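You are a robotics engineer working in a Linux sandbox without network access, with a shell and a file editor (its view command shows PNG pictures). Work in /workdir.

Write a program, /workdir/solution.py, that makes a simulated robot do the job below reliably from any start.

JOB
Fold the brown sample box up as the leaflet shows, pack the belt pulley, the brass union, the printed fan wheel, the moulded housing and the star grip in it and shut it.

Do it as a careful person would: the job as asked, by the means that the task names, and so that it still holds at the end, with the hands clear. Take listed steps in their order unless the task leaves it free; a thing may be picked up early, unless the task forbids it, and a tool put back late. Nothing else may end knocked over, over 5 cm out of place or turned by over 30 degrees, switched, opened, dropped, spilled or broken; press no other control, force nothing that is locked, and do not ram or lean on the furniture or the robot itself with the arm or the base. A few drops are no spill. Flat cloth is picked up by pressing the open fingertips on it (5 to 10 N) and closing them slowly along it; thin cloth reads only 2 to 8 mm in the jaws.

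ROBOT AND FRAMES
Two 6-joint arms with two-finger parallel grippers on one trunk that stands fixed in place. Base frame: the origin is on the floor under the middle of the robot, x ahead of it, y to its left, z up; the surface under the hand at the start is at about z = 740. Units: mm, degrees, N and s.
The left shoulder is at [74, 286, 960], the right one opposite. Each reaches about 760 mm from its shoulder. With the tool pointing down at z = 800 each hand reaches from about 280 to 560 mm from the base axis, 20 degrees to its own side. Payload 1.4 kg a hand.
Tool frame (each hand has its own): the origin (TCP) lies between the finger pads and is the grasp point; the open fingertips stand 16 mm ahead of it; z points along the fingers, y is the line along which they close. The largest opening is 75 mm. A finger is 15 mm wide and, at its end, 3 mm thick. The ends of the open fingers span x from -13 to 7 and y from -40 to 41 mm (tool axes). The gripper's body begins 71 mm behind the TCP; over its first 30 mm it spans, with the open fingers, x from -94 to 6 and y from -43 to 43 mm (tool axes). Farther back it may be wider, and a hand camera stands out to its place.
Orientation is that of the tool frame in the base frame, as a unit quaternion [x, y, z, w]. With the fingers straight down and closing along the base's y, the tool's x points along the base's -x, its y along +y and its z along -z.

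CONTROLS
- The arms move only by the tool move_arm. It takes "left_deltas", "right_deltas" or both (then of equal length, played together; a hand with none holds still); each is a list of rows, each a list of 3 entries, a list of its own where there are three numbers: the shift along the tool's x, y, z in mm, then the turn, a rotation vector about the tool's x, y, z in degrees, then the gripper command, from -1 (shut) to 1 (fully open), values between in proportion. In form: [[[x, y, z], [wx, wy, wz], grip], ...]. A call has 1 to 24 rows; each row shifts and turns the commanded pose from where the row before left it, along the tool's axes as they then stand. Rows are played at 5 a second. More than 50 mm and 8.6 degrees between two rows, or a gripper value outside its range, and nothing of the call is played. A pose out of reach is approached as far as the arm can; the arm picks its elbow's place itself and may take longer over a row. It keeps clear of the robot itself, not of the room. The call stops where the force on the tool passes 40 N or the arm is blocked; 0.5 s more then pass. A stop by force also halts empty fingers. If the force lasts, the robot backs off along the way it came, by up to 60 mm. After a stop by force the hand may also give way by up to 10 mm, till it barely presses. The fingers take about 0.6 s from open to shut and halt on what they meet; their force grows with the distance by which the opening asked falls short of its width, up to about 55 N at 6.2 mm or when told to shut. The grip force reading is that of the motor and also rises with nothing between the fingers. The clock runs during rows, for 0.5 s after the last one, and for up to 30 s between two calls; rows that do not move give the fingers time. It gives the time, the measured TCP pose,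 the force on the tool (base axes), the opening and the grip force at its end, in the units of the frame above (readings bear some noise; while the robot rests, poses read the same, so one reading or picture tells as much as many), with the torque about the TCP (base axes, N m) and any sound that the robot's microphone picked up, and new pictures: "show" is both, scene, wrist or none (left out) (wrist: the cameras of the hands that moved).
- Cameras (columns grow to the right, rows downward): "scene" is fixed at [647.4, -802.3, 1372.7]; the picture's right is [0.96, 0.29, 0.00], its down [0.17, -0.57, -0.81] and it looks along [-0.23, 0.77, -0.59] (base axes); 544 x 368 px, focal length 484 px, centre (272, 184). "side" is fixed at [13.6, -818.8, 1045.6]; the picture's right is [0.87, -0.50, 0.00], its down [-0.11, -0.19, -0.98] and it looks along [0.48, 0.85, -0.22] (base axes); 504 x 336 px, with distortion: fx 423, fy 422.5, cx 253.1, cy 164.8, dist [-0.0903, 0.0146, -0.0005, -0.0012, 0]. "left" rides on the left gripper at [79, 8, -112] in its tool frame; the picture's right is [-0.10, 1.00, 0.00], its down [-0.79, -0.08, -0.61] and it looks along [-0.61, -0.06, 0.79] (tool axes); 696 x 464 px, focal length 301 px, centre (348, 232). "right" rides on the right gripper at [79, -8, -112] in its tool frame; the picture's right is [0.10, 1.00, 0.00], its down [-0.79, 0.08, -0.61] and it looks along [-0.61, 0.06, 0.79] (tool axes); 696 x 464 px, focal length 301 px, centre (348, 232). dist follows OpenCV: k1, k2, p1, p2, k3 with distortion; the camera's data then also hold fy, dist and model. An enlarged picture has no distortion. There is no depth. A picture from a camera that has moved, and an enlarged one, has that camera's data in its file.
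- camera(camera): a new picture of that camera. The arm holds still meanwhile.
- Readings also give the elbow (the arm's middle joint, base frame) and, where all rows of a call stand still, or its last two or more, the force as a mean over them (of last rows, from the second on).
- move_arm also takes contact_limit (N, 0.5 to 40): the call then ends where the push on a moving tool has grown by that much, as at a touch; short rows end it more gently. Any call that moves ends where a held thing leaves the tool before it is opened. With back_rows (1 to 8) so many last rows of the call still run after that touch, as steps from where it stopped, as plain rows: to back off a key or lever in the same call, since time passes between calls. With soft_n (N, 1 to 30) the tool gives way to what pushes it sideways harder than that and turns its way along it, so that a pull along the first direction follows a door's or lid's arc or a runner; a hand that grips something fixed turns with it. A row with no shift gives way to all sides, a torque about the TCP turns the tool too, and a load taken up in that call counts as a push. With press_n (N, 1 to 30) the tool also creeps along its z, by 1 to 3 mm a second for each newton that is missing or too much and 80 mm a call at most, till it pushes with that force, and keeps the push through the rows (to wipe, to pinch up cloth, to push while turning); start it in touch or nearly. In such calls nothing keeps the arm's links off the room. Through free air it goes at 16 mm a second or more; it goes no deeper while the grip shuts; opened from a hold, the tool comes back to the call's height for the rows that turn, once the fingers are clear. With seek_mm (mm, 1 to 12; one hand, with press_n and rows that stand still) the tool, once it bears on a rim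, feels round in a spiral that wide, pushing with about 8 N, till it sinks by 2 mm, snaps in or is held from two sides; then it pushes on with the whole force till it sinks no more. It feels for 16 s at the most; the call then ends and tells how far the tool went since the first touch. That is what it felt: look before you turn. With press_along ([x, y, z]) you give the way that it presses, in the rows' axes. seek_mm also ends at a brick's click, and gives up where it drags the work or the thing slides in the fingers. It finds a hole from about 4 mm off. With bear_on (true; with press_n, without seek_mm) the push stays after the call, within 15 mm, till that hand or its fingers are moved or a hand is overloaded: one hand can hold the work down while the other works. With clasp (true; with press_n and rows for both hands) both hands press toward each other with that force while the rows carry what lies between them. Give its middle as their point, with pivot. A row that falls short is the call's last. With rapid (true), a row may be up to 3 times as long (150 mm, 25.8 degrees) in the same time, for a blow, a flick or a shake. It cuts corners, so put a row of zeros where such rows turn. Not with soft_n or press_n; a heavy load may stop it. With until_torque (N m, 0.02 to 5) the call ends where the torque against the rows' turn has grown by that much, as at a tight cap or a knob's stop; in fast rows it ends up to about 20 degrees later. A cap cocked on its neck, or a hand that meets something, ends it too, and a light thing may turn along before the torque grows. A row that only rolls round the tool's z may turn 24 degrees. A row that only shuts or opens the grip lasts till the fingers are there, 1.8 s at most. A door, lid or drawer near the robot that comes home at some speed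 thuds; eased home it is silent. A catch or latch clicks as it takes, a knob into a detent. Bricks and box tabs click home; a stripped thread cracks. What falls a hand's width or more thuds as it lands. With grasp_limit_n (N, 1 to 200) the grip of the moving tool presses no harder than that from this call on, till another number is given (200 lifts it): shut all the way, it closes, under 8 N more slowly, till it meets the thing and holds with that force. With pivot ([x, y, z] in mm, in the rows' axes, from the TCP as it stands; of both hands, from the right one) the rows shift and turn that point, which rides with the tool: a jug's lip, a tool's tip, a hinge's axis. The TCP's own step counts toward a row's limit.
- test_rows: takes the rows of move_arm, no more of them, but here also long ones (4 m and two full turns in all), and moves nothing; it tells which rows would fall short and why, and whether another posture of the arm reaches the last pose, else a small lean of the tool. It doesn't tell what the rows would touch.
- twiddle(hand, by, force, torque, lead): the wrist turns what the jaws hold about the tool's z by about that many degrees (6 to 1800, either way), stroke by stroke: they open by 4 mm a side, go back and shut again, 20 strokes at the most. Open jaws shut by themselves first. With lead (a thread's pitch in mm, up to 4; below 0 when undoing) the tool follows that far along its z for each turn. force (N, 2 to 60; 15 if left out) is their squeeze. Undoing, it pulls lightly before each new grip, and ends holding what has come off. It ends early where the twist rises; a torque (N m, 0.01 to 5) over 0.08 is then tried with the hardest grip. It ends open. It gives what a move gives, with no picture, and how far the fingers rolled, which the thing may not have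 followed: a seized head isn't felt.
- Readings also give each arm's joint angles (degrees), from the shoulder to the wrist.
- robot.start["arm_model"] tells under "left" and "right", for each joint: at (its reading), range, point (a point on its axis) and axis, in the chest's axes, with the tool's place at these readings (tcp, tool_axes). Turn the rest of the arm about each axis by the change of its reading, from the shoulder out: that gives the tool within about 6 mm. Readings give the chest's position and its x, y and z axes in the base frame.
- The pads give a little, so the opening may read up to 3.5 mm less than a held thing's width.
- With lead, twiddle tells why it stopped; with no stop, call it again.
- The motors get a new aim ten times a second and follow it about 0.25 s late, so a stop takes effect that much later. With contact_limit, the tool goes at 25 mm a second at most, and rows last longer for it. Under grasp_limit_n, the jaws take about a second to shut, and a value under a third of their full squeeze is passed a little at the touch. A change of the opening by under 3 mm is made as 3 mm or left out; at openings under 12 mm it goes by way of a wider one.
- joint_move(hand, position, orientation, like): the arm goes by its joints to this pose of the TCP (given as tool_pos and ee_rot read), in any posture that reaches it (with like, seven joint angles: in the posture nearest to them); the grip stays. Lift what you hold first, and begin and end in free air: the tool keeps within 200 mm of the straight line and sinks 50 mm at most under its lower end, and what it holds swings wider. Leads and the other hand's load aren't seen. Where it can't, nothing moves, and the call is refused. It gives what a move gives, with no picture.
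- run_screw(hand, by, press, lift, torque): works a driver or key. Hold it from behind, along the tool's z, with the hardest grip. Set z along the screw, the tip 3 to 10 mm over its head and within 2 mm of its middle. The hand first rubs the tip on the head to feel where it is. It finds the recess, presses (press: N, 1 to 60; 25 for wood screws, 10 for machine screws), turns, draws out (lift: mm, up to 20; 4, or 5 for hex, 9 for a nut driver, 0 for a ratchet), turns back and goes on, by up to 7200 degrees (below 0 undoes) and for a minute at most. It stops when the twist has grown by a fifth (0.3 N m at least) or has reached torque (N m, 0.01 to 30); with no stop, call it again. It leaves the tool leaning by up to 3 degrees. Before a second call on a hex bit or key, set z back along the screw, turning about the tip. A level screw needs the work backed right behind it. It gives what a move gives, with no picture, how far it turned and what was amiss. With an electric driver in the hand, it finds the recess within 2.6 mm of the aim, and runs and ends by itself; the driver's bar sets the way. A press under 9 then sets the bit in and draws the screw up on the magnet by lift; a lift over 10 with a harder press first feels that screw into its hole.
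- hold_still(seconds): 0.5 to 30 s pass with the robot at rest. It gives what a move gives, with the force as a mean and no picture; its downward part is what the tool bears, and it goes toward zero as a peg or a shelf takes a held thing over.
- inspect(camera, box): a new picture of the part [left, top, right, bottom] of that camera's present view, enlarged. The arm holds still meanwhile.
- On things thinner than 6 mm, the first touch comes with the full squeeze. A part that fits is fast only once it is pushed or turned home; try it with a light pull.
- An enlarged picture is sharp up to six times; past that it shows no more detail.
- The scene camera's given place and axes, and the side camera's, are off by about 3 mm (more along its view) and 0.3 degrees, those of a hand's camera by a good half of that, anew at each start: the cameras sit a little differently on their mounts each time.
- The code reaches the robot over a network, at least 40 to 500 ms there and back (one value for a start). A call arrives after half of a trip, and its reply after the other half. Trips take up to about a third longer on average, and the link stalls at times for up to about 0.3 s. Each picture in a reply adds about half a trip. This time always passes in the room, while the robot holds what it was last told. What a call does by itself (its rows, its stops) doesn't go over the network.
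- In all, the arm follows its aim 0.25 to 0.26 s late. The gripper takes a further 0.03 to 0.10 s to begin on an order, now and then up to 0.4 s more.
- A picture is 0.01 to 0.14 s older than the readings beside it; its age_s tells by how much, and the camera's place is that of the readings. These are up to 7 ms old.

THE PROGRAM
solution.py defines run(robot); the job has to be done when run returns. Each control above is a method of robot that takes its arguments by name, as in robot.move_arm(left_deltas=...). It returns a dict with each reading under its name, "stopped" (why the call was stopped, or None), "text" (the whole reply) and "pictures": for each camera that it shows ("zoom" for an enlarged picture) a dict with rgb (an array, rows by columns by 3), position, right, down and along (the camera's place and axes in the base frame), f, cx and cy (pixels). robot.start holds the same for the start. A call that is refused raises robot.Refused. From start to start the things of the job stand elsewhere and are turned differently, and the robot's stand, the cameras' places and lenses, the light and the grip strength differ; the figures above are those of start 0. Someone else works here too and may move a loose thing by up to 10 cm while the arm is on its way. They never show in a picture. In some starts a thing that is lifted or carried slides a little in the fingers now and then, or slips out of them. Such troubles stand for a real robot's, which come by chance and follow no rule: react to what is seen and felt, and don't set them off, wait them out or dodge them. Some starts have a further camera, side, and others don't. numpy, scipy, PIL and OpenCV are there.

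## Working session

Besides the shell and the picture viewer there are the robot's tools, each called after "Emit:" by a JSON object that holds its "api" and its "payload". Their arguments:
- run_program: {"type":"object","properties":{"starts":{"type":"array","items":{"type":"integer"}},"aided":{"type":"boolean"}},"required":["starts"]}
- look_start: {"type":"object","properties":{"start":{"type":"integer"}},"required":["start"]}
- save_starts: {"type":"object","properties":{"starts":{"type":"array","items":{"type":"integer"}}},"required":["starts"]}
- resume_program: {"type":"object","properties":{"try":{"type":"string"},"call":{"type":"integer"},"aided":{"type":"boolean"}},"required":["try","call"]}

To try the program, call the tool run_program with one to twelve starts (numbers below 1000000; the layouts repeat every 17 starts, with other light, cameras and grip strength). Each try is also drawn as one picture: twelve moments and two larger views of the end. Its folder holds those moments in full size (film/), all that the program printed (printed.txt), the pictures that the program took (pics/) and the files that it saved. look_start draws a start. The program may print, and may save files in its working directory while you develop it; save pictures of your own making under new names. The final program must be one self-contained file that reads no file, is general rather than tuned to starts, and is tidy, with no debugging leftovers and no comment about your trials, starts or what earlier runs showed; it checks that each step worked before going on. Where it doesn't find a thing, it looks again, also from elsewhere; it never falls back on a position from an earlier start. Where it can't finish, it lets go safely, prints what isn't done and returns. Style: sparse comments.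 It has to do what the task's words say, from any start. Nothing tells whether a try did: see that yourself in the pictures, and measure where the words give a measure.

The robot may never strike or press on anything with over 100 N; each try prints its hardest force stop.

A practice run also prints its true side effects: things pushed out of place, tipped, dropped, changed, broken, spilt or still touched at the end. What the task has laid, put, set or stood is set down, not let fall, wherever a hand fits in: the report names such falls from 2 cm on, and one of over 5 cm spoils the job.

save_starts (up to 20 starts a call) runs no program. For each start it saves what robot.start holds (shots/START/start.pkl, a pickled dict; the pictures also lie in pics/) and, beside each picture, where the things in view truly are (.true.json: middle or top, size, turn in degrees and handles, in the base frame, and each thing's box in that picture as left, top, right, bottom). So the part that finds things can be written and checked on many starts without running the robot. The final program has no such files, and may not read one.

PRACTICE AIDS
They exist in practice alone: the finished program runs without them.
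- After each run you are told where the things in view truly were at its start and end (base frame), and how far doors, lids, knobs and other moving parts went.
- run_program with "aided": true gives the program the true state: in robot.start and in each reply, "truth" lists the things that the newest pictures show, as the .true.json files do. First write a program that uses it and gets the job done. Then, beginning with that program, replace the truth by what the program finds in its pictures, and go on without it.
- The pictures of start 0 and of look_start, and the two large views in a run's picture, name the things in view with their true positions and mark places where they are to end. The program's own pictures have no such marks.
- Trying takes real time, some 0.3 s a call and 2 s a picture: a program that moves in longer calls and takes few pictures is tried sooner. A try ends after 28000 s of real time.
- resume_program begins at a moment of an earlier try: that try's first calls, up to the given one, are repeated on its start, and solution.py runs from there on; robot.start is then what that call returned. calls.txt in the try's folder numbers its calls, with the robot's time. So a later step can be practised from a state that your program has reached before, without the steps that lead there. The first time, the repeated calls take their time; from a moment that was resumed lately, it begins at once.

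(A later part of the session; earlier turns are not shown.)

```bash
cd /workdir && ls && wc -l src/*.py dev/* 2>/dev/null && cat src/f_job.py
```

```text
dev
pics
runs
shots
solution.py
src
start0
tmp
   175 src/a_geom.py
    72 src/b_model.py
   291 src/c_see.py
   152 src/d_move.py
   697 src/f_job.py
    13 dev/b
    94 dev/base.py
    21 dev/e1.py
    21 dev/e2.py
    32 dev/e3.py
    52 dev/e4.py
    46 dev/e5.py
    43 dev/e6.py
    28 dev/fake.py
     2 dev/lg
    29 dev/margins.py
     2 dev/mk.sh
    17 dev/p1.py
    21 dev/p2.py
    12 dev/p3.py
    22 dev/p4.py
    30 dev/quick.py
    19 dev/r1.py
    49 dev/rig.py
    11 dev/sheet.py
    14 dev/t1.py
    12 dev/trace.py
    62 dev/x.py
    88 dev/y.py
  2127 total


# ---------------------------------------------------------------- the job

def touching(R, F, r, s, length, half=200, apart=0, y=0):
    """The pose, and the tool point, at which the finger at y touches the outside of the flap F with its tip at (r, s)."""
    points = finger_points(2 * abs(y))
    points = points[points[:, 1] * y >= 0]
    M = pose(R, at(F, [r, s, 0]) - R @ (TIP + Y * y))
    P = at(inv(F) @ M, points)
    i = np.argmax(np.where((P[:, 0] < length) & (abs(P[:, 1]) < half), P[:, 2], -np.inf))
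    return pose(None, -F[:3, 2] * (P[i, 2] + HALF_CARD + apart)) @ M, points[i]


def facing(z, x):
    return hand((0, 0, 0), z, x)[:3, :3]


def inward(k, dip):
    """Fingers pointing from that hand's side toward the middle, the camera toward the robot."""
    return facing(lean(-90 * SIGN[k], dip), -X)


def tip_at(R, p, width=0, push=(0, 0, 0), pt=TIP, **more):
    return Way(pose(R, p - R @ pt), width, push, pt, **more)


def legs(*steps):
    return {k: [step[k] for step in steps] for k in steps[0]}


class Job:
    def __init__(self, robot):
        self.robot = robot
        self.world = World(TABLE)
        self.hands = Hands(robot, self.world)
        self.home = pose(None, (402, 0, TABLE))
        self.views, self.agreed, self.done = {}, {}, set()
        self.spots = [(-22, 50), (-22, -50), (-22, 0), (30, 25), (30, -25)]

    def go(self, plan, frame=None, **options):
        B = self.world.box() if frame is None else frame
        plan = {k: [w.seen_from(B) for w in (ways if isinstance(ways, list) else [ways])] for k, ways in plan.items()}
        audit(self, plan)  #D
        if not self.hands.move(plan, **options):
            raise Failed('the arm was stopped')
        if options.get('look'):
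            for k in plan:
                self.look(k)

    def track(self, *steps):
        """Goes step by step, making up for what the soft arms have given way."""
        lead = dict.fromkeys(steps[0], np.zeros(3))
        for step in steps:
            self.go({k: way.shifted(lead[k]) for k, way in step.items()}, rest=1)
            for k, way in step.items():
                lag = at(way.M, way.pt) - at(self.here(k).M, way.pt)
                lead[k] = np.clip(lead[k] + .8 * lag, -20, 20)

    def travel(self, plan, ceiling=75, frame=None, **options):
        """Takes the hands over the box, and round each other, to these ways."""
        B = self.world.box() if frame is None else frame
        starts = {k: self.hands.where(k) for k in SIGN}
        ends = {k: plan[k].seen_from(B) if k in plan else Way(starts[k]) for k in SIGN}

        def between(k, t, out):
            q = ik(k, starts[k])[0] * (1 - t) + ik(k, ends[k].M)[0] * t
            p = at(starts[k], TIP) * (1 - t) + at(ends[k].M, TIP) * t
            if k in plan:
                p = A([p[0], p[1] + SIGN[k] * out * sin(180 * t), max(p[2], B[2, 3] + ceiling)])
            way = tip_at(fk(k, q)[:3, :3], p, ends[k].width if t else None, speed=40)
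            home = unit([60 - p[0], 300 * SIGN[k] - p[1], 0])
            return way.shifted(home * max(0, 6 - 1.1 * ik(k, way.M)[1]))
        for out in range(0, 151, 30):
            gaps = [gap(*(between(k, t, out).M for k in SIGN)) for t in np.linspace(0, 1, 13)]
            if min(gaps[1:-1]) > min(35, gaps[0], gaps[-1]) - 1:
                break
        ways = {k: [between(k, t, out) for t in (0, .25, .5, .75, 1)] + [ends[k]] for k in plan}
        for k in self.hands.lost & set(plan):
            self.go({k: ways[k][0]}, np.eye(4), carrying=options.get('carrying', False))
            self.hands.resync(k)
        self.go(ways, np.eye(4), **options)

    def look(self, k):
        view = self.views[k] = self.hands.view(k)
        before = spy_look(self, view)  #D
        if self.hands.reply[k + '_width'] > 74:
            self.world.fit_mount(view)
        votes = self.world.update(view)
        self.agreed[k] = agrees(votes)
        spy_looked(self, view, before, votes)  #D

    def arrive(self, plan, **options):
        """Travels there and makes sure that the box is as believed."""
        for _ in range(2):
            B = self.world.box()
            self.travel(plan, look=True, **options)
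            check(any(self.agreed[k] for k in plan), 'the box is not as expected')
            if apart(B, self.world.box()) < 15:
                break

    def holds_card(self, k):
        check(1 < self.hands.reply[k + '_width'] < 14, 'the card is not between the fingers')

    def here(self, k):
        return Way(inv(self.world.box()) @ self.hands.where(k))

    def flap(self, name, angle):
        return flap_frame(name, {**self.world.angles(), name: angle})

    def survey(self, stations):
        frame = pose(None, np.clip(self.world.box()[:3, 3], [340, -70, 0], [450, 70, 2000]))
        for p, z, x in stations:
            self.go({k: Way(hand(A(p) * [1, s, 1], z * [1, s, 1], A(x) * [1, s, 1]), 75, swing=True, speed=40)
                     for k, s in SIGN.items()}, frame, look=True)

    def parts_seen(self, k):
        view = self.views[k]
        C = self.world.camera(view)
        box = view.silhouette(inv(C) @ self.world.box(), folded(self.world.angles()))
        return find_parts(view.pic, C, self.world.box()[2, 3], cv2.dilate(box, np.ones((9, 9))) > 0)

    def find_box(self, mm, deg, *hands):
        pic = self.robot.camera(camera='scene')['pictures']['scene']
        shots = [(pic, camera_pose(pic))] + [(self.views[k].pic, self.world.camera(self.views[k])) for k in hands]
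        self.world.place(search_box(shots, self.world.angles(), self.world.box(), mm, deg))
        self.world.loosen(15, 4)

    def calibrate(self):
        self.world.place(self.home)
        self.find_box(260, 60)
        self.survey([([-60, 150, 170], lean(-20, 85), [-1, .3, 0]), ([-20, 150, 110], lean(-80, 60), [0, 1, 0]),
                     ([-20, 145, 130], lean(0, 72), [-.25, 1, 0]), ([0, 110, 90], lean(-60, 70), [-.2, -1, 0])])
        check(all(self.agreed.values()), 'the box was not found')
        rep(self, 'calibrated')  #D

    def withdraw(self):
        """Eases both hands, lets go and draws them up and away."""
        self.hands.limit = 200
        for _ in range(3):
            ways = {k: Way(self.hands.where(k), speed=10) for k in SIGN}
            wide = {k: min(75, self.hands.reply[k + '_width'] + 14 * (self.hands.reply[k + '_width'] > 1)) for k in SIGN}
            out = {k: w.shifted(-35 * w.M[:3, 2] * (w.M[2, 3] < TABLE + 150), width=wide[k]) for k, w in ways.items()}
            if self.hands.move({k: [w, w.but(width=wide[k]), w.but(width=wide[k]), out[k]] for k, w in ways.items()}):
                break
        self.hands.lost = set(SIGN)
        self.travel({k: self.station(k, 290, 290) for k in SIGN}, 150, np.eye(4))

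    def recover(self):
        """After a mishap: finds the box and its creases anew, and puts it back in its place."""
        self.withdraw()
        self.world.loosen(15, 5)
        self.scan(*SIGN, x=340, y=230)
        if not all(self.agreed.values()):
            self.find_box(130, 40, *SIGN)
        self.overlook()
        rep(self, 'recovered')  #D
        if not self.at_home(20, 7):
            self.clear()
            self.straighten()

    def station(self, k, x, y):
        return Way(hand([x, y * SIGN[k], 900], lean(-90 * SIGN[k], 85), -X + Y * SIGN[k] * .3), 75, swing=True, speed=40)

    def scan(self, *hands, x=290, y=290):
        """Looks down on the table beside the box."""
        self.go({k: self.station(k, x, y) for k in hands}, np.eye(4), look=True)

    def clear(self):
        """Moves the parts that lie where the hands will work farther out."""
        self.scan(*SIGN, y=230)
        for k, s in SIGN.items():
            for _ in range(5):
                parts = self.parts_seen(k)
                self.scan(k, x=390, y=230)
                parts += [p for p in self.parts_seen(k) if all(np.linalg.norm(p.mean(0) - q.mean(0)) > 25 for q in parts)]
                near = [p for p in parts if 0 < p[:, 1].mean() * s < 205 and self.within_reach(k, p)]
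                print('parts', *[I(p.mean(0)) + ',' for p in parts])  #D
                if not near:
                    break
                others = [p for p in parts if p is not near[0]]
                way = self.pick(k, near[0], others)
                if way:
                    self.set_aside(k, way, others)
                self.scan(k, y=230)
            self.scan(k)

    def set_aside(self, k, way, others):
        taken = np.vstack([at(self.world.box(), RIM)[:, :2]] + others)
        spots = np.mgrid[290:500:10, 230:400:10].reshape(2, -1).T * [1, SIGN[k]]
        shifts = [A([*d, 0]) for d in spots[cdist(spots, taken).min(1) > 52] - at(way.M, TIP)[:2]]
        goal = way.shifted(min(shifts, key=lambda d: np.linalg.norm(d) - 10 * min(room(k, way.shifted(d).M) - 8, 0)))
        self.go({k: goal.shifted(Z * 26, speed=20)}, np.eye(4), carrying=True)
        self.set_down(k, goal.shifted(Z * -.5), np.eye(4))

    def at_home(self, mm, deg):
        D = inv(self.home) @ self.world.box()
        return np.linalg.norm(D[:2, 3]) < mm and abs(turn_of(D)[2]) < deg

    def straighten(self):
        """Slides the box, under two fingertips, to where both hands can work on it."""
        for _ in range(4):
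            if self.at_home(8, 2.5):
                return
            u = np.clip(370 - self.world.box()[0, 3], -45, 45)
            spots = {k: A([u, s * (110 if self.world.angle(f'{k} side') < 4 else 55), 2.8]) for k, s in SIGN.items()}
            self.arrive({k: tip_at(inward(k, 65), p + Z * 60) for k, p in spots.items()})
            B = inv(self.home) @ self.world.box()
            self.world.place(self.home)

            def ways(t, up=0, press=0, drag=0, **more):
                return {k: tip_at(inward(k, 65), at(blend(B, np.eye(4), t, np.zeros(3)), p) + Z * up, 0,
                                  unit(p - at(B, p) + 1e-6) * drag - Z * press, speed=10, **more) for k, p in spots.items()}
            self.go(legs(ways(0, 20), ways(0), ways(0, 0, 6)))
            self.track(*[ways(t, 0, 6, 1.8) for t in (.4, .8, 1, 1)])
            self.go(legs(ways(1, 0, 6), ways(1), ways(1, 30)))
            self.world.loosen(12, 5)
            self.overlook()
            rep(self, f'straight {I(self.world.x[36:42])}')  #D
        check(self.at_home(15, 5), 'the box would not slide to its place')

    def hold(self, k, u, v, push=(0, 0, -15), dip=52, R=None):
        """Ways that put a fingertip on flat card and press it to the table."""
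        R, p = inward(k, dip) if R is None else R, A([u, v, 4.4])
        return [tip_at(R, p + Z * 55), tip_at(R, p, speed=10), tip_at(R, p, push=push, speed=10)]

    def let_up(self, k, rise=45):
        way = self.here(k)
        return [way.but(speed=8), way.shifted(Z * 12, speed=5), way.shifted(Z * rise)]

    def tip_by_edge(self, k):
        """Lifts the blank by the friction of one pad on its edge, till the far side wall keeps a bend."""
        o, s = OTHER[k], SIGN[k]
        R = inward(k, 83)
        pad = A([0, 35 * np.sign(R[1, 1] * s), 16])
        crease = A([30, -s * 91.3, HALF_CARD])

        def edge(angle, out=0, up=0, press=0, down=0, **more):
            T = rot(X, s * angle)
            lift = (.2 + 1.3 * min(angle / 12, 1)) * (press > 0) - down
            return tip_at(R, crease + T @ [0, s * (228.2 + out), up - HALF_CARD], 70, T @ [0, -s * press, lift], pad, **more)
        hold = self.hold(o, 30, -s * 116, (0, s, -17))
        self.arrive({o: hold[0], k: edge(0, 8, 30)})
        self.go({o: hold[1:], k: edge(0, 8, 30)})
        for press in (7.5, 7.5, 8.5, 6, 7.5):
            self.go({k: [edge(0, 7, 6, speed=15), edge(0, 7, down=2, speed=5)]})
            self.go({k: edge(0, press=press, down=2, speed=8), o: hold[2].but(push=(0, (press - 3.5) * s, -17))}, rest=1)
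            rep(self, 'in', k, pad)  #D
            self.go({k: [edge(0, press=press, speed=5)] + [edge(a, press=press, speed=v) for a, v in ((2, 5), (12, 14), (24, 14), (36, 14))]})
            rep(self, 'top', k, pad, [f'{o} side', f'{o} wing'], zoom=([0, 0, 50], 330))  #D
            if at(self.here(k).M, pad)[1] * s > 76:
                break
            self.go({k: [edge(36, 25), edge(0, 14, 40)], o: hold[2]})
        else:
            raise Failed('the blank keeps slipping off the finger')
        self.go({k: [edge(22, press=4, speed=12), edge(13, press=4, down=1.3, speed=12), edge(12, speed=8), edge(12, 12, speed=8)], o: hold[2]})
        self.go({o: self.let_up(o), k: edge(12, 20, 20)})
        self.world.loosen(4, 2)
        self.world.expect(f'{o} side', 12, 5)
        self.world.expect(f'{o} wing', 3, 3)
        rep(self, 'set', names=[f'{o} side', f'{o} wing'])  #D

    def sweep_side(self, k, top=150):
        o, s, name = OTHER[k], SIGN[k], f'{k} side'

        def under(angle, gap=0, force=4, **more):
            dip = np.interp(angle, [15, 90, 150], [55, 78, 88])
            F = self.flap(name, angle)
            M, pt = touching(inward(k, dip), F, np.interp(angle, [15, 60], [41, 36]), 0, 45.6, apart=gap)
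            slant = max(0, dip - 4 - angle)
            push = rot(X, s * slant) @ F[:3, 2] * force / cos(slant)
            return Way(pose(None, Z * max(0, 2 - at(M, TIP)[2])) @ M, 0, push, pt, **more)
        hold = self.hold(o, 0, -s * 15, (0, s * 1.5, -16))
        self.arrive({o: hold[0], k: tip_at(inward(k, 55), [0, s * 150, 40])})
        start = self.world.angle(name)
        self.go({o: hold[1:], k: [tip_at(inward(k, 55), [0, s * 144, 10], speed=10), tip_at(inward(k, 55), [0, s * 144, 2], push=-Z, speed=6)]})
        self.go({k: under(start, force=0, speed=5).but(push=-Z)}, rest=1)
        rep(self, 'under', k, names=[name], zoom=([0, s * 130, 10], 90))  #D
        self.go({k: [under(a, speed=6) for a in np.linspace(start + 4, 60, 5)]})
        rep(self, 'a60', k, names=[name])  #D
        self.go({k: [under(a, force=3.5, speed=8) for a in np.linspace(75, top, 7)]}, rest=2)
        rep(self, f'a{top}', k, names=[name], zoom=([0, s * 70, 10], 150))  #D
        folded_over = at(self.here(k).M, TIP)[2] > 20
        self.go({k: [under(a, force=0, speed=15) for a in (130, 110, 90, 70)] + [under(70, 5, 0).shifted(Z * 50)]})
        self.go({o: self.let_up(o)})
        self.world.loosen(3, 2)
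        self.world.expect(name, 72 if folded_over else start, 4 if folded_over else 15)
< truncated lines 328-485 >
...p(k, 36), self.clasp(k, 36, 45)]})

    def squeeze_ear(self, k):
        """Folds a back ear flat against its side wall, so that it springs back to square."""
        s, name = SIGN[k], f'{k} back ear'

        def jaws(u, inner, outer=99, z=24, drag=0, **more):
            return tip_at(inward(k, 90), [u + 5, s * (inner + outer) / 2, z], outer - inner, (-drag, 0, 0), **more)
        self.travel({k: jaws(98, 55, z=65)})
        self.go({k: [jaws(98, 55, speed=15), jaws(66, 55, drag=.5, speed=8), jaws(42, 56, 96, drag=1, speed=8),
                     jaws(32, 66, 93, drag=1, speed=5), jaws(30, 82.7, 92.7, drag=.5)]}, rest=2)
        rep(self, 'ear flat', k, names=[name], zoom=([50, s * 70, 20], 160))  #D
        self.go({k: [jaws(32, 66, 95), jaws(45, 55, speed=10), jaws(76, 55, speed=10), jaws(76, 55, z=70)]})
        self.world.expect(name, 90, 2)
        rep(self, 'ear rest', k, names=[name])  #D

    def square_ears(self):
        k, o = 'right', 'left'

        def beside(k):
            return {k: tip_at(inward(k, 80), [30, 125 * SIGN[k], 95], 75)}
        self.overlook()
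        self.take_hold(k, beside(o))
        self.home = pose(None, (340, 0, TABLE))
        self.go({k: [self.clasp(k), self.clasp(k, speed=12).moved(inv(self.world.box()) @ self.home)]}, rest=1)
        self.world.place(self.home)
        self.overlook(o, u=20)
        self.go({k: self.clasp(k, push=(0, 0, -10))})
        self.squeeze_ear(o)
        self.let_go(k)
        self.take_hold(o, beside(k))
        self.overlook(k, u=20)
        self.squeeze_ear(k)

    def raise_back(self):
        k, o = 'right', 'left'
        s = SIGN[k]
        self.overlook(k, u=60)
        R = facing(lean(-55 * s, 38), lean(-145 * s, 0))

        def behind(back, lid=0, force=0, gap=0, tilt=0, r=22, **more):
            F = about(Y, -tilt, [-70, 0, 0]) @ flap_frame(f'{k} wing', {**self.world.angles(), 'back': back, 'lid': lid, f'{k} wing': 0})
            M, pt = touching(R, F, r, 0, 38.4, apart=gap)
            return Way(M, 0, F[:3, 2] * force, pt, **more)
        under = behind(0, gap=15, tilt=20)
        self.travel({k: under.shifted([-10, 45 * s, 30])})
        self.go({o: self.clasp(o, speed=6).moved(about(Y, -20, [-70, 0, 0]))})
        self.go({k: [under.shifted([-10, 45 * s, 5], speed=12), under.but(speed=12)]})
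        rep(self, 'under', k, names=['back', 'lid'], zoom=([120, 0, 40], 300))  #D
        self.go({o: [self.clasp(o, speed=6), self.clasp(o, push=(1, 0, -10))], k: behind(38, force=1.3, speed=8)})
        self.go({k: [behind(a, 7, 1.4, speed=12) for a in (55, 70, 82, 90)] + [behind(90, 24, 2.4, speed=8)]}, rest=1)
        rep(self, 'back up', k, names=['back', 'lid', 'right back ear', 'left back ear'], zoom=([80, 0, 80], 300))  #D
        self.go({k: [behind(75, 8, speed=15), behind(42, 2, speed=15), behind(42, 2, gap=10), behind(42, 2, gap=10).shifted([0, 45 * s, 20])]})
        self.world.expect('back', 42, 4)
        self.world.expect('lid', 2, 2)
        rep(self, 'rest', k, names=['back', 'lid', 'right wing'], zoom=([120, 0, 90], 220))  #D

    def fold_tuck(self):
        k, o = 'right', 'left'
        self.overlook(k, u=90)

        def grip(angle, width=0, r=18, lift=0, **more):
            F = self.flap('tuck', angle)
            return Way(hand(at(F, [r, 0, lift]) + Y * 50 * SIGN[k], -F[:3, 0] * cos(52) - Y * sin(52) * SIGN[k], -Y * SIGN[k]), width, **more)
        self.travel({k: grip(40, 60, 55, -17)}, ceiling=150)
        self.go({k: [grip(40, 60, 18, -17, speed=12), grip(40, 30, 18, -9), grip(40)]}, rest=2)
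        rep(self, 'pinched', k, names=['tuck', 'back', 'lid'], zoom=([120, 0, 90], 260))  #D
        self.holds_card(k)
        self.go({k: [grip(a, speed=20) for a in (60, 80, 105, 130)]}, rest=1)
        rep(self, 'turned', k, names=['tuck', 'back', 'lid'], zoom=([120, 0, 90], 260))  #D
        self.go({k: [grip(100, speed=20), grip(70, speed=20), grip(70, 30), grip(70, 30), grip(70, 30, 55)]})
        self.world.expect('tuck', 69, 4)
        self.world.expect('back', self.world.angle('back'), 3)
        self.let_go(o)

    def fold_wings(self):
        """Bends both wings up, rocks the lid on to the table and lays them flat, so that they spring back to square."""
        self.overlook(u=90)
        raised = folded(self.world.angles())['lid']

        def spoke(k, angle):
            return A([0, SIGN[k] * cos(angle), sin(angle)])

        def tool(k, angle):
            return facing(X * sin(10) - spoke(k, angle) * cos(10), -X)

        def grip(k, angle, width=0, r=18, lift=0, **more):
            p = A([188, 86 * SIGN[k], HALF_CARD]) + r * spoke(k, angle) + lift * spoke(k, angle + 90)
            return tip_at(tool(k, angle), p, width, **more)

        def push(k, angle, force, dip=72, width=22, **more):
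            normal = spoke(k, angle + 90)
            p = A([188, 86 * SIGN[k], HALF_CARD]) + 29 * spoke(k, angle) - HALF_CARD * normal
            return tip_at(tool(k, dip), p, width, normal * force, A([0, width / 2 * SIGN[k], 16]), **more)

        def both(down, way, *args, **more):
            D = blend(raised, np.eye(4), down, CREASES['back'][1])
            return {k: way(k, *args, **more).seen_from(D) for k in SIGN}
        names = ['left wing', 'right wing', 'back', 'lid', 'tuck']  #D
        self.travel(both(0, grip, 40, 60, 58, -17), ceiling=110)
        self.go(legs(both(0, grip, 40, 60, 18, -17, speed=12), both(0, grip, 40, 30, 18, -9), both(0, grip, 40)), rest=2)
        rep(self, 'pinched', 'left', names=names, zoom=([120, 0, 60], 260))  #D
        self.go(legs(*[both(t, grip, 40 + 40 * t, speed=15) for t in (.25, .5, .75, 1)]), rest=1)
        rep(self, 'rocked', 'left', names=names, zoom=([120, 0, 60], 260))  #D
        for k, hold in (('left', grip('right', 80, speed=8)), ('right', push('left', 174, 0))):
            s = SIGN[k]
            self.go({OTHER[k]: hold.but(push=(0, 2.5 * s, -16)), k: push(k, 66, 2, 68, 14, speed=4)})
            self.track(*[{k: push(k, a, 5.8, speed=5)} for a in (80, 100, 120, 140)])
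            self.go({k: [push(k, 158, 5.8, speed=5), push(k, 174, 12, speed=5)], OTHER[k]: hold.but(push=(0, s, -12))}, rest=2)
            rep(self, 'flat', k, names=names, zoom=([120, 0, 60], 260))  #D
        self.go(legs(*[both(1, push, a, f, speed=8) for a, f in ((160, 3), (130, 1.5), (105, .5), (90, 0))], both(1, grip, 80, 22, 22, 4), both(1, grip, 80, 0, 22)), rest=2)
        self.go(legs(*[both(t, grip, 80, 0, 22, speed=15) for t in (.66, .33, 0)]), rest=1)
        rep(self, 'rocked back', 'left', names=names, zoom=([120, 0, 60], 260))  #D
        self.go(legs(*[both(0, push, a, f, speed=5) for a, f in ((80, 0), (80, 0), (95, .5), (95, .5), (75, 0))], both(0, grip, 80, 24, 62, 2)))
        for k in SIGN:
            self.world.expect(f'{k} wing', 91, 4)
        self.overlook(u=70)
        rep(self, 'rest', names=names, zoom=([120, 0, 60], 260))  #D

    def grasp(self, k, part, others):
        """The way to take a part across a narrow side, with room for the fingers and the arm."""
        options = []
        for azimuth in range(0, 360, 5):
            R = facing(-Z, lean(azimuth, 0))
            flat = part @ R[:2, :2]
            centre = R[:2, :2] @ (flat.min(0) + flat.max(0)) / 2
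            width = np.ptp(flat[:, 1])
            way = tip_at(R, A([*centre, self.world.box()[2, 3] + 3.5]), min(75, width + 20))
            fingers = at(way.M, [[x, s * (way.width / 2 + 3), 16] for x in (5, -8, -20) for s in (1, -1)])[:, :2]
            clear = min([12] + [-cv2.pointPolygonTest(p, tuple(f), True) for p in others for f in fingers])
            cost = width + abs(ik(k, way.M)[0][5] - 40) / 40 - clear - 3 * min(room(k, way.M) - 8, 0)
            options.append((cost - min(at(way.M, HULL)[:, 0].min() - 185, 0), way))
        return min(options, key=lambda option: option[0])[1]

    def pick(self, k, part, others):
        """The way in which the hand has taken the part, if it has come up with it."""
        for _ in range(3):
            way = self.grasp(k, part, others)
            self.travel({k: way.shifted(Z * 62, width=75)}, frame=np.eye(4), ceiling=70, look=True)
            seen = sorted(self.parts_seen(k), key=lambda p: np.linalg.norm(p.mean(0) - part.mean(0)))
            if not seen or not self.within_reach(k, seen[0]):
                return None
            moved, part, others = np.linalg.norm(seen[0].mean(0) - part.mean(0)), seen[0], seen[1:]
            if moved < 25:
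                break
        way = self.grasp(k, part, others)
        self.go({k: [way.shifted(Z * 30), way.but(speed=10)]}, np.eye(4), rest=1)
        self.hands.squeeze(k, 25)
        rep(self, f'took {I(part.mean(0))} {way.width - 20:.0f}', k)  #D
        way = way.but(width=0)
        self.go({k: way.shifted(Z * 26, speed=20)}, np.eye(4), carrying=True)
        if self.hands.reply[k + '_width'] > 10:
            return way
        self.go({k: way.shifted(Z * 70, width=75)}, np.eye(4))

    def within_reach(self, k, part):
        return part[:, 0].mean() > 180 and room(k, hand([*part.mean(0), 750], -Z, -X)) > 0

    def set_down(self, k, way, frame=None):
        width = self.hands.reply[k + '_width']
        self.go({k: [way.shifted(Z * 12, speed=12), way.but(speed=5, push=-2 * Z)]}, frame, rest=2, carrying=True)
        rep(self, 'put', k)  #D
        way = way.but(width=width + 9)
        self.go({k: [way.but(push=-2 * Z)] * 3 + [way, way.shifted(Z * 20, speed=10), way.shifted(Z * 62)]}, frame)
        self.hands.limit = 200

    def put(self, k):
        u, v = max(self.spots, key=lambda spot: spot[1] * SIGN[k])
        way = tip_at(facing(-Z, Y * SIGN[k]), A([u, v, 6.3]), 0)
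        self.travel({k: way.shifted(Z * 58)}, ceiling=66, look=True, carrying=True)
        self.go({k: way.shifted(Z * 50)}, carrying=True)
        self.set_down(k, way)
        self.spots.remove((u, v))

    def pack(self):
        self.scan(*SIGN)
        for x, y in ((290, 290), (300, 400), (400, 260), (270, 200), (420, 420), (470, 250)):
            for k in SIGN:
                for _ in range(5):
                    if not self.spots:
                        return
                    self.scan(k, x=x, y=y)
                    seen = self.parts_seen(k)
                    mine = [p for p in seen if self.within_reach(k, p) and p[:, 1].mean() * SIGN[k] > 0]
                    print('parts', *[I(p.mean(0)) + ',' for p in seen])  #D
                    if not mine:
                        break
                    if self.pick(k, mine[0], [p for p in seen if p is not mine[0]]):
                        self.put(k)
        check(not self.spots, 'not all parts were found')

    def shut(self):
        """One hand holds the tray; the other, astride the lid, swings it over and guides the tuck in."""
        k, o = 'right', 'left'
        s = SIGN[k]
        self.overlook(u=70)

        def astride(back, lid, force=0, gap=0, **more):
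            azimuth, dip, roll, r, v = (np.interp(back + lid, [40, 100, 112, 150], values) for values in (
                [68, 90, 90, 90], [28, 52, 52, 52], [40, 0, 0, -12], [100, 94, 94, 97], [58, 58, 58, -52]))
            z = lean(-s * azimuth, dip)
            R = facing(z, s * np.cross(lean(0, roll), z))
            F = flap_frame('lid', {**self.world.angles(), 'back': back, 'lid': lid})
            M, pt = touching(R, F, r, v * np.sign(F[1, 1]) * s, 127.5, 87.5, gap, 37.5 * np.sign(R[0, 1]))
            return Way(M, 75, F[:3, 2] * force, pt, **more)

        def shoehorn(u, z, roll, back, down):
            """The front pad's lower corner at u, z, while the rear finger bears on the lid."""
            R = facing(-Y * s * cos(52) - rot(Y, -roll) @ Z * sin(52), Y * s)
            corner = A([4, -37.5 * np.sign(R[0, 1]), 15])
            return tip_at(R, A([u, -52 * s, z]), 75, (back, 0, -down), corner, torque=Y * .075 * down, speed=4)

        def hold(push=(0, 0, 0), up=0):
            return tip_at(facing(lean(100 * s, 28), -X), A([-30, -s * (87.5 + up / 2), 47 + up]), 0, push, speed=8)
        start = astride(self.world.angle('back'), self.world.angle('lid'), gap=10)
        names = ['back', 'lid', 'tuck', 'left wing', 'right wing']  #D
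        self.travel({k: start.shifted([-15, 45 * s, 15]), o: hold(up=20)}, ceiling=130)
        self.go({k: start.but(speed=12), o: [hold(), hold((1.5, 0, -14))]})
        rep(self, 'astride', o, names=names)  #D
        self.go({k: [astride(a, 5, 1.3, speed=12) for a in (50, 65, 80, 90)] + [astride(90, 22, 2.2, speed=10)]})
        rep(self, 'upright', o, names=names)  #D
        self.go({k: [astride(90, a, 1.7, speed=10) for a in (35, 48, 60, 64)], o: hold((.5, .7 * s, -14))})
        rep(self, 'l64', o, names=names, zoom=([0, 0, 70], 260))  #D

        def pads():
            corner = shoehorn(0, 0, 0, 0, 0).pt
            return at(self.here(k).M, [corner, corner * [1, -1, 1]])
        self.go({k: shoehorn(-84, 77, 12, 0, 2), o: hold((0, 0, -16))})
        for back in (.4, 1.3, 2.2, 3.1):
            self.go({k: shoehorn(-53, 65, 12, back, 2.5)}, rest=1)
            rep(self, f'push {back} {I(pads().ravel())}', k, names=names, zoom=([-20, 0, 60], 220))  #D
            if pads()[0, 0] > -56:
                break
        self.go({k: [shoehorn(-54, 58, 13, back - 2, 3.5), shoehorn(-53, 44, 13, -1.8, 5)]}, rest=1)
        rep(self, f'down {I(pads().ravel())}', k, names=names, zoom=([-20, 0, 60], 220))  #D
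        self.go({k: shoehorn(-65, 46, 10, -3.5, 3.5)}, rest=1)
        rep(self, f'forth {I(pads().ravel())}', k, names=names, zoom=([-20, 0, 60], 220))  #D
        self.go({k: [shoehorn(-68, 57, 0, -3, 3.5), shoehorn(-85, 60, -2, -2, 2.5)]}, rest=1)
        rep(self, f'off {I(pads().ravel())}', k, names=names, zoom=([-20, 0, 60], 220))  #D
        self.go({o: [hold(), hold(up=30), hold(up=70)], k: [shoehorn(-85, 63, -2, -1, 1), shoehorn(-88, 82, -2, 0, 0)]})
        rep(self, 'up', k, names=names, zoom=([-20, 0, 60], 220))  #D
        R, spot = facing(lean(-90 * s, 65), Y * s), A([-52, 0, 50])
        self.go({k: [tip_at(R, spot + Z * up, 26, -Z * f, speed=v) for up, f, v in ((35, 0, 15), (0, 3, 5), (0, 10, 4))]}, rest=2)
        rep(self, 'pressed', k, names=names, zoom=([-20, 0, 60], 220))  #D
        self.go({k: [tip_at(R, spot + Z * up, 26, speed=v) for up, v in ((2, 5), (14, 5), (60, 30))]})
        rep(self, 'free', k, names=names, zoom=([-20, 0, 60], 220))  #D

    def steps(self):
        return [('calibrate', self.calibrate), ('clear', self.clear), ('straighten', self.straighten),
                ('left side', lambda: self.raise_side('left')), ('right side', lambda: self.raise_side('right')),
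                ('left ears', lambda: self.fold_ears('left')), ('right ears', lambda: self.fold_ears('right')),
                ('front', self.roll_front), ('back ears', self.square_ears), ('back', self.raise_back),
                ('tuck', self.fold_tuck), ('wings', self.fold_wings), ('pack', self.pack), ('shut', self.shut)]
```

```bash
cd /workdir && cat src/d_move.py dev/y.py dev/b dev/lg
```

```text
# ---------------------------------------------------------------- moving

class Way:
    """A true tool pose to pass, with the push (at the tool point pt) and the twist to be exerted there."""

    def __init__(self, M, width=None, push=(0, 0, 0), pt=TIP, torque=(0, 0, 0), speed=30, swing=False):
        self.M, self.width, self.speed, self.swing = M, width, speed, swing
        self.push, self.pt, self.torque = A(push, float), A(pt, float), A(torque, float)

    def but(self, **changes):
        return Way(**{**vars(self), **changes})

    def moved(self, D, **changes):
        return self.but(M=D @ self.M, **changes)

    def shifted(self, d, **changes):
        return self.moved(pose(None, d), **changes)

    def seen_from(self, B):
        return self.moved(B, push=B[:3, :3] @ self.push, torque=B[:3, :3] @ self.torque)

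    def load(self, k, q):
        joints, M = chain(k, q)
        p = at(M, self.pt)
        return A([axis @ (np.cross(p - J[:3, 3], self.push) / 1000 + self.torque) for axis, J in joints])


class Hands:
    def __init__(self, robot, world):
        self.robot, self.world, self.reply = robot, world, robot.start
        self.sent = {k: self.reading(k) for k in SIGN}
        self.width = {k: self.reply[k + '_width'] for k in SIGN}
        self.drift = {k: np.zeros(6) for k in SIGN}
        self.aim = {k: ik(k, self.sent[k])[0] for k in SIGN}
        self.load = {k: np.zeros(6) for k in SIGN}
        self.clicks, self.limit, self.lost = 0, 200, set()

    def reading(self, k):
        return pose(Rotation.from_quat(self.reply[k + '_ee_rot']).as_matrix(), self.reply[k + '_tool_pos'])

    def joints(self, k):
        q = ik(k, self.reading(k))[0]
        return q + sag(k, q) + .08 * (q - ik(k, self.sent[k])[0]) - [.1 * self.drift[k][0], 0, 0, 0, 0, 0]

    def where(self, k):
        return self.world.tool(k, self.joints(k))

    def bearing(self, k):
        """The force that the hand exerts."""
        return -A(self.reply[k + '_ft_force'])

    def view(self, k):
        pic = self.reply['pictures'].get(k) or self.robot.camera(camera=k)['pictures'][k]
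        return View(k, pic, self.reading(k), self.joints(k), self.reply[k + '_width'])

    def leg(self, k, way):
        """The way from the present aim as a function of 0..1, and the rows it needs."""
        q0, q1, load0 = self.aim[k], self.world.joints(k, way.M), self.load[k]
        M0, M1, load1 = fk(k, q0), fk(k, q1), way.load(k, q1)

        def point(t):
            q = q0 + (q1 - q0) * t if way.swing else ik(k, blend(M0, M1, t, way.pt))[0]
            return q, load0 + (load1 - load0) * t
        marks = [fk(k, q + load / STIFF) for q, load in map(point, np.linspace(0, 1, 7))]
        steps = [inv(a) @ b for a, b in zip(marks, marks[1:])]
        need = 6 * max(max(np.linalg.norm(D[:3, 3]) / way.speed,
                           np.linalg.norm(turn_of(D)) / min(7.2, 1.5 + way.speed / 3)) for D in steps)
        return point, max(1, int(np.ceil(need)))

    def move(self, plan, rest=0, look=False, **options):
        """plan: for each hand a list of ways, played leg by leg together. False if the arm was stopped."""
        plan = {k: ways if isinstance(ways, list) else [ways] for k, ways in plan.items()}
        rows = {k: [] for k in plan}
        for i in range(max(map(len, plan.values()))):
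            ways = {k: ways[min(i, len(ways) - 1)] for k, ways in plan.items()}
            legs = {k: self.leg(k, way) for k, way in ways.items()}
            n = max(need for _, need in legs.values())
            for k, way in ways.items():
                first = self.width[k]
                change = 0 if way.width is None else way.width - first
                stages = max(1, abs(change) // 3.5)
                for j in range(n):
                    self.width[k] = first + change * np.ceil(stages * (j + 1) / n) / stages
                    q, self.load[k] = legs[k][0]((j + 1) / n)
                    self.drift[k] = np.clip(self.drift[k] + (q - self.aim[k]) / .3, -1, 1)
                    self.aim[k] = q
                    q = q + 1.08 * self.load[k] / STIFF + FRICTION * self.drift[k]
                    rows[k].append((fk(k, np.clip(q, *LIMITS)), self.width[k]))
        return self.play({k: r + r[-1:] * (3 if look else rest) for k, r in rows.items()}, look, **options)

    def squeeze(self, k, force):
        self.width[k], self.limit = 0, force
        self.send({k: [(self.sent[k], 0)] * 4})

    def commanded(self, k):
        """The commanded pose as the motors' effort gives it away."""
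        q = ik(k, self.reading(k))[0]
        effort = Way(None, push=self.bearing(k), pt=np.zeros(3), torque=-A(self.reply[k + '_ft_torque']))
        return fk(k, q + effort.load(k, q) / STIFF)

    def resync(self, k):
        """In free air: makes sure that the robot's commanded pose is the one reckoned with here."""
        M = self.sent[k]
        try:
            self.reply = self.robot.joint_move(hand=k, position=M[:3, 3].tolist(), like=list(self.reply[k + '_joint angles']),
                                               orientation=Rotation.from_matrix(M[:3, :3]).as_quat().tolist())
            self.lost.discard(k)
        except self.robot.Refused:
            print('  resync refused', k)  #D
            pass

    def send(self, rows, **options):
        for k in rows:
            options[k + '_deltas'] = []
            for M, width in rows[k]:
                D = inv(self.sent[k]) @ M
                d = np.r_[D[:3, 3], turn_of(D)]
                d /= max(1, np.linalg.norm(d[:3]) / 49, np.linalg.norm(d[3:]) / 8.5)
                self.sent[k] = self.sent[k] @ twist(d)
                options[k + '_deltas'].append([d[:3].tolist(), d[3:].tolist(), float(np.clip(width / 37.5 - 1, -1, 1))])
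        self.reply = self.robot.move_arm(grasp_limit_n=self.limit, **options)
        self.clicks += str(self.reply.get('heard')).count('click')

    def play(self, rows, look, carrying=False):
        """Plays the rows, taking up the thread again where the controller has cut in."""
        done, total, patience = 0, max(map(len, rows.values())), 4
        while done < total:
            last = done + 24 >= total
            self.send({k: r[done:done + 24] for k, r in rows.items()}, **({'show': 'wrist'} if look and last else {}))
            stop = self.reply['stopped']
            if stop:
                self.lost = set(SIGN) - set(rows)
                for k in SIGN:
                    if k in rows or apart(self.commanded(k), self.reading(k)) < apart(self.commanded(k), self.sent[k]) - 15:
                        self.sent[k] = self.reading(k)
                patience -= 1
                if carrying or 'left the tool' not in stop or patience < 0:
                    for k in rows:
                        self.aim[k], self.load[k] = ik(k, self.sent[k])[0], np.zeros(6)
                    return False
                done = min(done + int(re.search(r'row (\d+)', stop)[1]) - 1, max(0, total - 3))
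                continue
            done += 24
            for k in rows:
                if re.search(k + ' hand out of reach', self.reply['text']):
                    self.sent[k] = self.commanded(k)
                    self.lost.add(k)
                    if last and patience > 3:
                        rows, done, total, patience = {k: r[-1:] * 4 for k, r in rows.items()}, 0, 4, 3
        return True


import pickle,builtins,base64,zlib,traceback
np.set_printoptions(precision=1,suppress=True,linewidth=220)
_log=None;VIEWS=[];I=lambda v:' '.join(f'{x:.0f}' for x in v);DRY=False;FEED=False;ZOOM=True
def print(*a):
    global _log
    if _log is None: _log=open('log.txt','w')
    builtins.print(*a,file=_log,flush=True)
class Spy:
    def __init__(s,robot,n=0): s.r=robot;s.start=robot.start;s.Refused=robot.Refused;s.n=n;s.ang={};s.B=None;s.tilt=(0,0);s.things={};s.take(robot.start)
    def take(s,r):
        s.t=r.get('clock',0)
        for t in r.get('truth') or []:
            if 'now' in t: s.ang[t['name'][17:].replace('lid wing','wing').replace('wall top','top').replace(' wall','').replace('lid flap','tuck')]=(t['now'],s.n)
            elif t['name']=='brown sample box': s.B=pose(rot(Z,t['yaw']+90),[*t['centre'][:2],740]);s.tilt=(t['tilt'],t['centre'][2])
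            s.things[t['name']]=t
        if r.get('stopped'): print('STOP',s.n,r['stopped'][:150])
        for l in r.get('text','').split('\n'):
            if 'truth' in l[:8]: continue
            if ('short' in l or 'clear of' in l) and not r.get('stopped'): print('SHORT',s.n,l[:200])
            if l.startswith('heard'): print('SOUND',s.n,l[:120])
    def __getattr__(s,name):
        def f(**k):
            r=getattr(s.r,name)(**k);s.n+=1;s.take(r);return r
        return f
    def a(s,*names): return [(s.ang[n][0] if s.ang[n][1]==s.n else f'({s.ang[n][0]})') if n in s.ang else '?' for n in names]
def audit(j,plan):
    for k,v in plan.items():
        w=min(v,key=lambda w:room(k,w.M))
        if room(k,w.M)<1: print('LIMIT',j.robot.n,k,I(ik(k,w.M)[0]),round(ik(k,w.M)[1]))
    n=max(map(len,plan.values()));worst={}
    F=folded(j.world.angles());B=j.world.box();rim=at(B,np.einsum('nij,nj->ni',A([F[f] for f in FLAPS])[RIM_FLAP],np.c_[RIM,np.ones(len(RIM))])[:,:3])
    def low(k,v): worst[k]=min(worst.get(k,99),v)
    for i in range(n):
        M={k:plan[k][min(i,len(plan[k])-1)].M if k in plan else LAST.get(k,j.hands.where(k)) for k in SIGN}
        low('hands',gap(M['left'],M['right']))
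        for k in plan:
            P=at(M[k],HULL);ax=at(M[k],[[-44,0,z] for z in range(-115,-240,-15)])
            low('beam '+k,np.hypot(np.maximum(P[:,0]-140,0),np.maximum(abs(P[:,2]-868)-22,0)).min()-28)
            low('table '+k,P[:,2].min()-745);low('box '+k,cdist(P[:-8],rim).min())
    LAST.update({k:v[-1].M for k,v in plan.items()})
    for k,v in worst.items():
        if v<(15 if k=='hands' else 18 if 'table' in k else 8): print('CLASH',j.robot.n,k,round(v))
LAST={}
def spy_look(j,v):
    s=j.robot;w=j.world
    VIEWS.append(dict(n=s.n,k=v.k,pic=v.pic,tool=j.hands.reading(v.k),q=v.q,x=w.x.copy(),P=w.P.copy(),play=dict(w.play),ang=dict(s.ang),B=s.B,tilt=s.tilt,width=j.hands.reply[v.k+'_width']))
    if FEED:
        for n,(a,i) in s.ang.items():
            if i>=s.n-1 and abs(a-w.angle(n))>1.5: w.expect(n,a,2)
    return at(inv(w.box())@j.hands.where(v.k),TIP)
def spy_looked(j,v,b,g):
    d=at(inv(j.world.box())@j.hands.where(v.k),TIP)-b
    if j.robot.n>6 and (abs(d).max()>8 or g[1].sum()>12): print('  look',j.robot.n,v.k,g.sum(1),d)
def zoom(j,P,size,cam='side'):
    pics=j.pics;cam=cam if cam in pics else 'scene';c=pics[cam];C=hand(c['position'],c['along'],c['right'],(0,0,0));Pc=at(inv(C)@j.world.box(),P);m=project(c,Pc);h=size/2*c['f']/Pc[2];H,W=c['size']
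    j.robot.inspect(camera=cam,box=[int(x) for x in (max(0,m[0]-h*W/H),max(0,m[1]-h),min(W,m[0]+h*W/H),min(H,m[1]+h))])
def rep(j,tag,k=None,pt=TIP,names=(),**kw):
    if 'zoom' in kw and ZOOM: zoom(j,*kw['zoom'])
    s=j.robot;B=j.world.box();D=inv(B)@s.B if s.B is not None else np.eye(4)
    print(s.n,tag,*(['|',I(at(inv(B)@j.hands.where(k),pt)),'| F',I(B[:3,:3].T@j.hands.bearing(k)),'w',round(j.hands.reply[k+'_width'])] if k else []),'| dB',I([*D[:2,3],turn_of(D)[2],s.tilt[0]]),'|',*s.a(*names))
def snapshot(j):
    return dict(n=j.robot.n,spy={k:getattr(j.robot,k) for k in('ang','B','things')},world=vars(j.world),hands={k:v for k,v in vars(j.hands).items() if k not in('robot','world','reply')},job={k:v for k,v in vars(j).items() if k not in('robot','world','hands','views')})
RESUME=None;TRIES=1;UNTIL=None
def run(robot):
    st=pickle.loads(zlib.decompress(base64.b64decode(RESUME[1]))) if RESUME else None
    spy=Spy(robot,st['n'] if st else 0)
    if st:
        spy.ang={**st['spy']['ang'],**spy.ang};spy.things={**st['spy']['things'],**spy.things};spy.B=st['spy']['B'] if spy.B is None else spy.B
    j=Job(spy)
    if st: j.world.play=dict.fromkeys(FLAPS,2);vars(j.world).update(st['world']);vars(j.hands).update(st['hands']);vars(j).update(st['job'])
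    else: j.pics={n:{**{k:v for k,v in c.items() if k!='rgb'},'size':c['rgb'].shape[:2]} for n,c in robot.start['pictures'].items()}
    steps=j.steps();names=[n for n,_ in steps];marks={}
    try:
        for i,(n,f) in enumerate(steps):
            if st and i<names.index(RESUME[0]): continue
            marks[n]=pickle.dumps(snapshot(j));print('#',n,spy.n,round(spy.t))
            for attempt in range(TRIES):
                try:
                    if attempt: j.recover()
                    f();break
                except Failed as e:
                    print('FAILED',spy.n,n,e,[f.lineno for f in traceback.extract_tb(e.__traceback__)][1:]);marks[f'fail{attempt}']=pickle.dumps(snapshot(j))
            else: break
            if n==UNTIL: break
    except Exception: print(traceback.format_exc()[-700:])
    marks['end']=pickle.dumps(snapshot(j));pickle.dump(marks,open('marks.pkl','wb'));pickle.dump(VIEWS,open('views.pkl','wb'))
#!/usr/bin/env python3
"""dev/b [until=STEP] [from=RUN:MARK[:STEP]] [NAME=value ...]  builds a dev solution.py"""
import sys,glob,pickle,zlib,base64,ast
s=''.join(open(f).read() for f in sorted(glob.glob('/workdir/src/[a-y]*.py')))+open('/workdir/dev/y.py').read()
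for a in sys.argv[1:]:
    k,v=a.split('=',1)
    if k=='until': s+=f'UNTIL={v!r}\n'
    elif k=='from':
        r,m,*st=v.split(':');d=sorted(glob.glob(f'/workdir/runs/{r}*'))[-1];b=pickle.load(open(d+'/marks.pkl','rb'))[m]
        s+=f'RESUME=({(st or [m])[0]!r},{base64.b64encode(zlib.compress(b)).decode()!r})\n';print('resume',d.split('/')[-1],'call',pickle.loads(b)['n'])
    elif k=='add': s+=open(v).read()
    else: s+=f'{k}={v}\n'
ast.parse(s);open('/workdir/solution.py','w').write(s)
#!/bin/bash
cd /workdir; date; d=$(ls -d runs/* | tail -${1:-1}); for x in $d; do echo == $x; cat $x/log.txt $x/printed.txt; done
```

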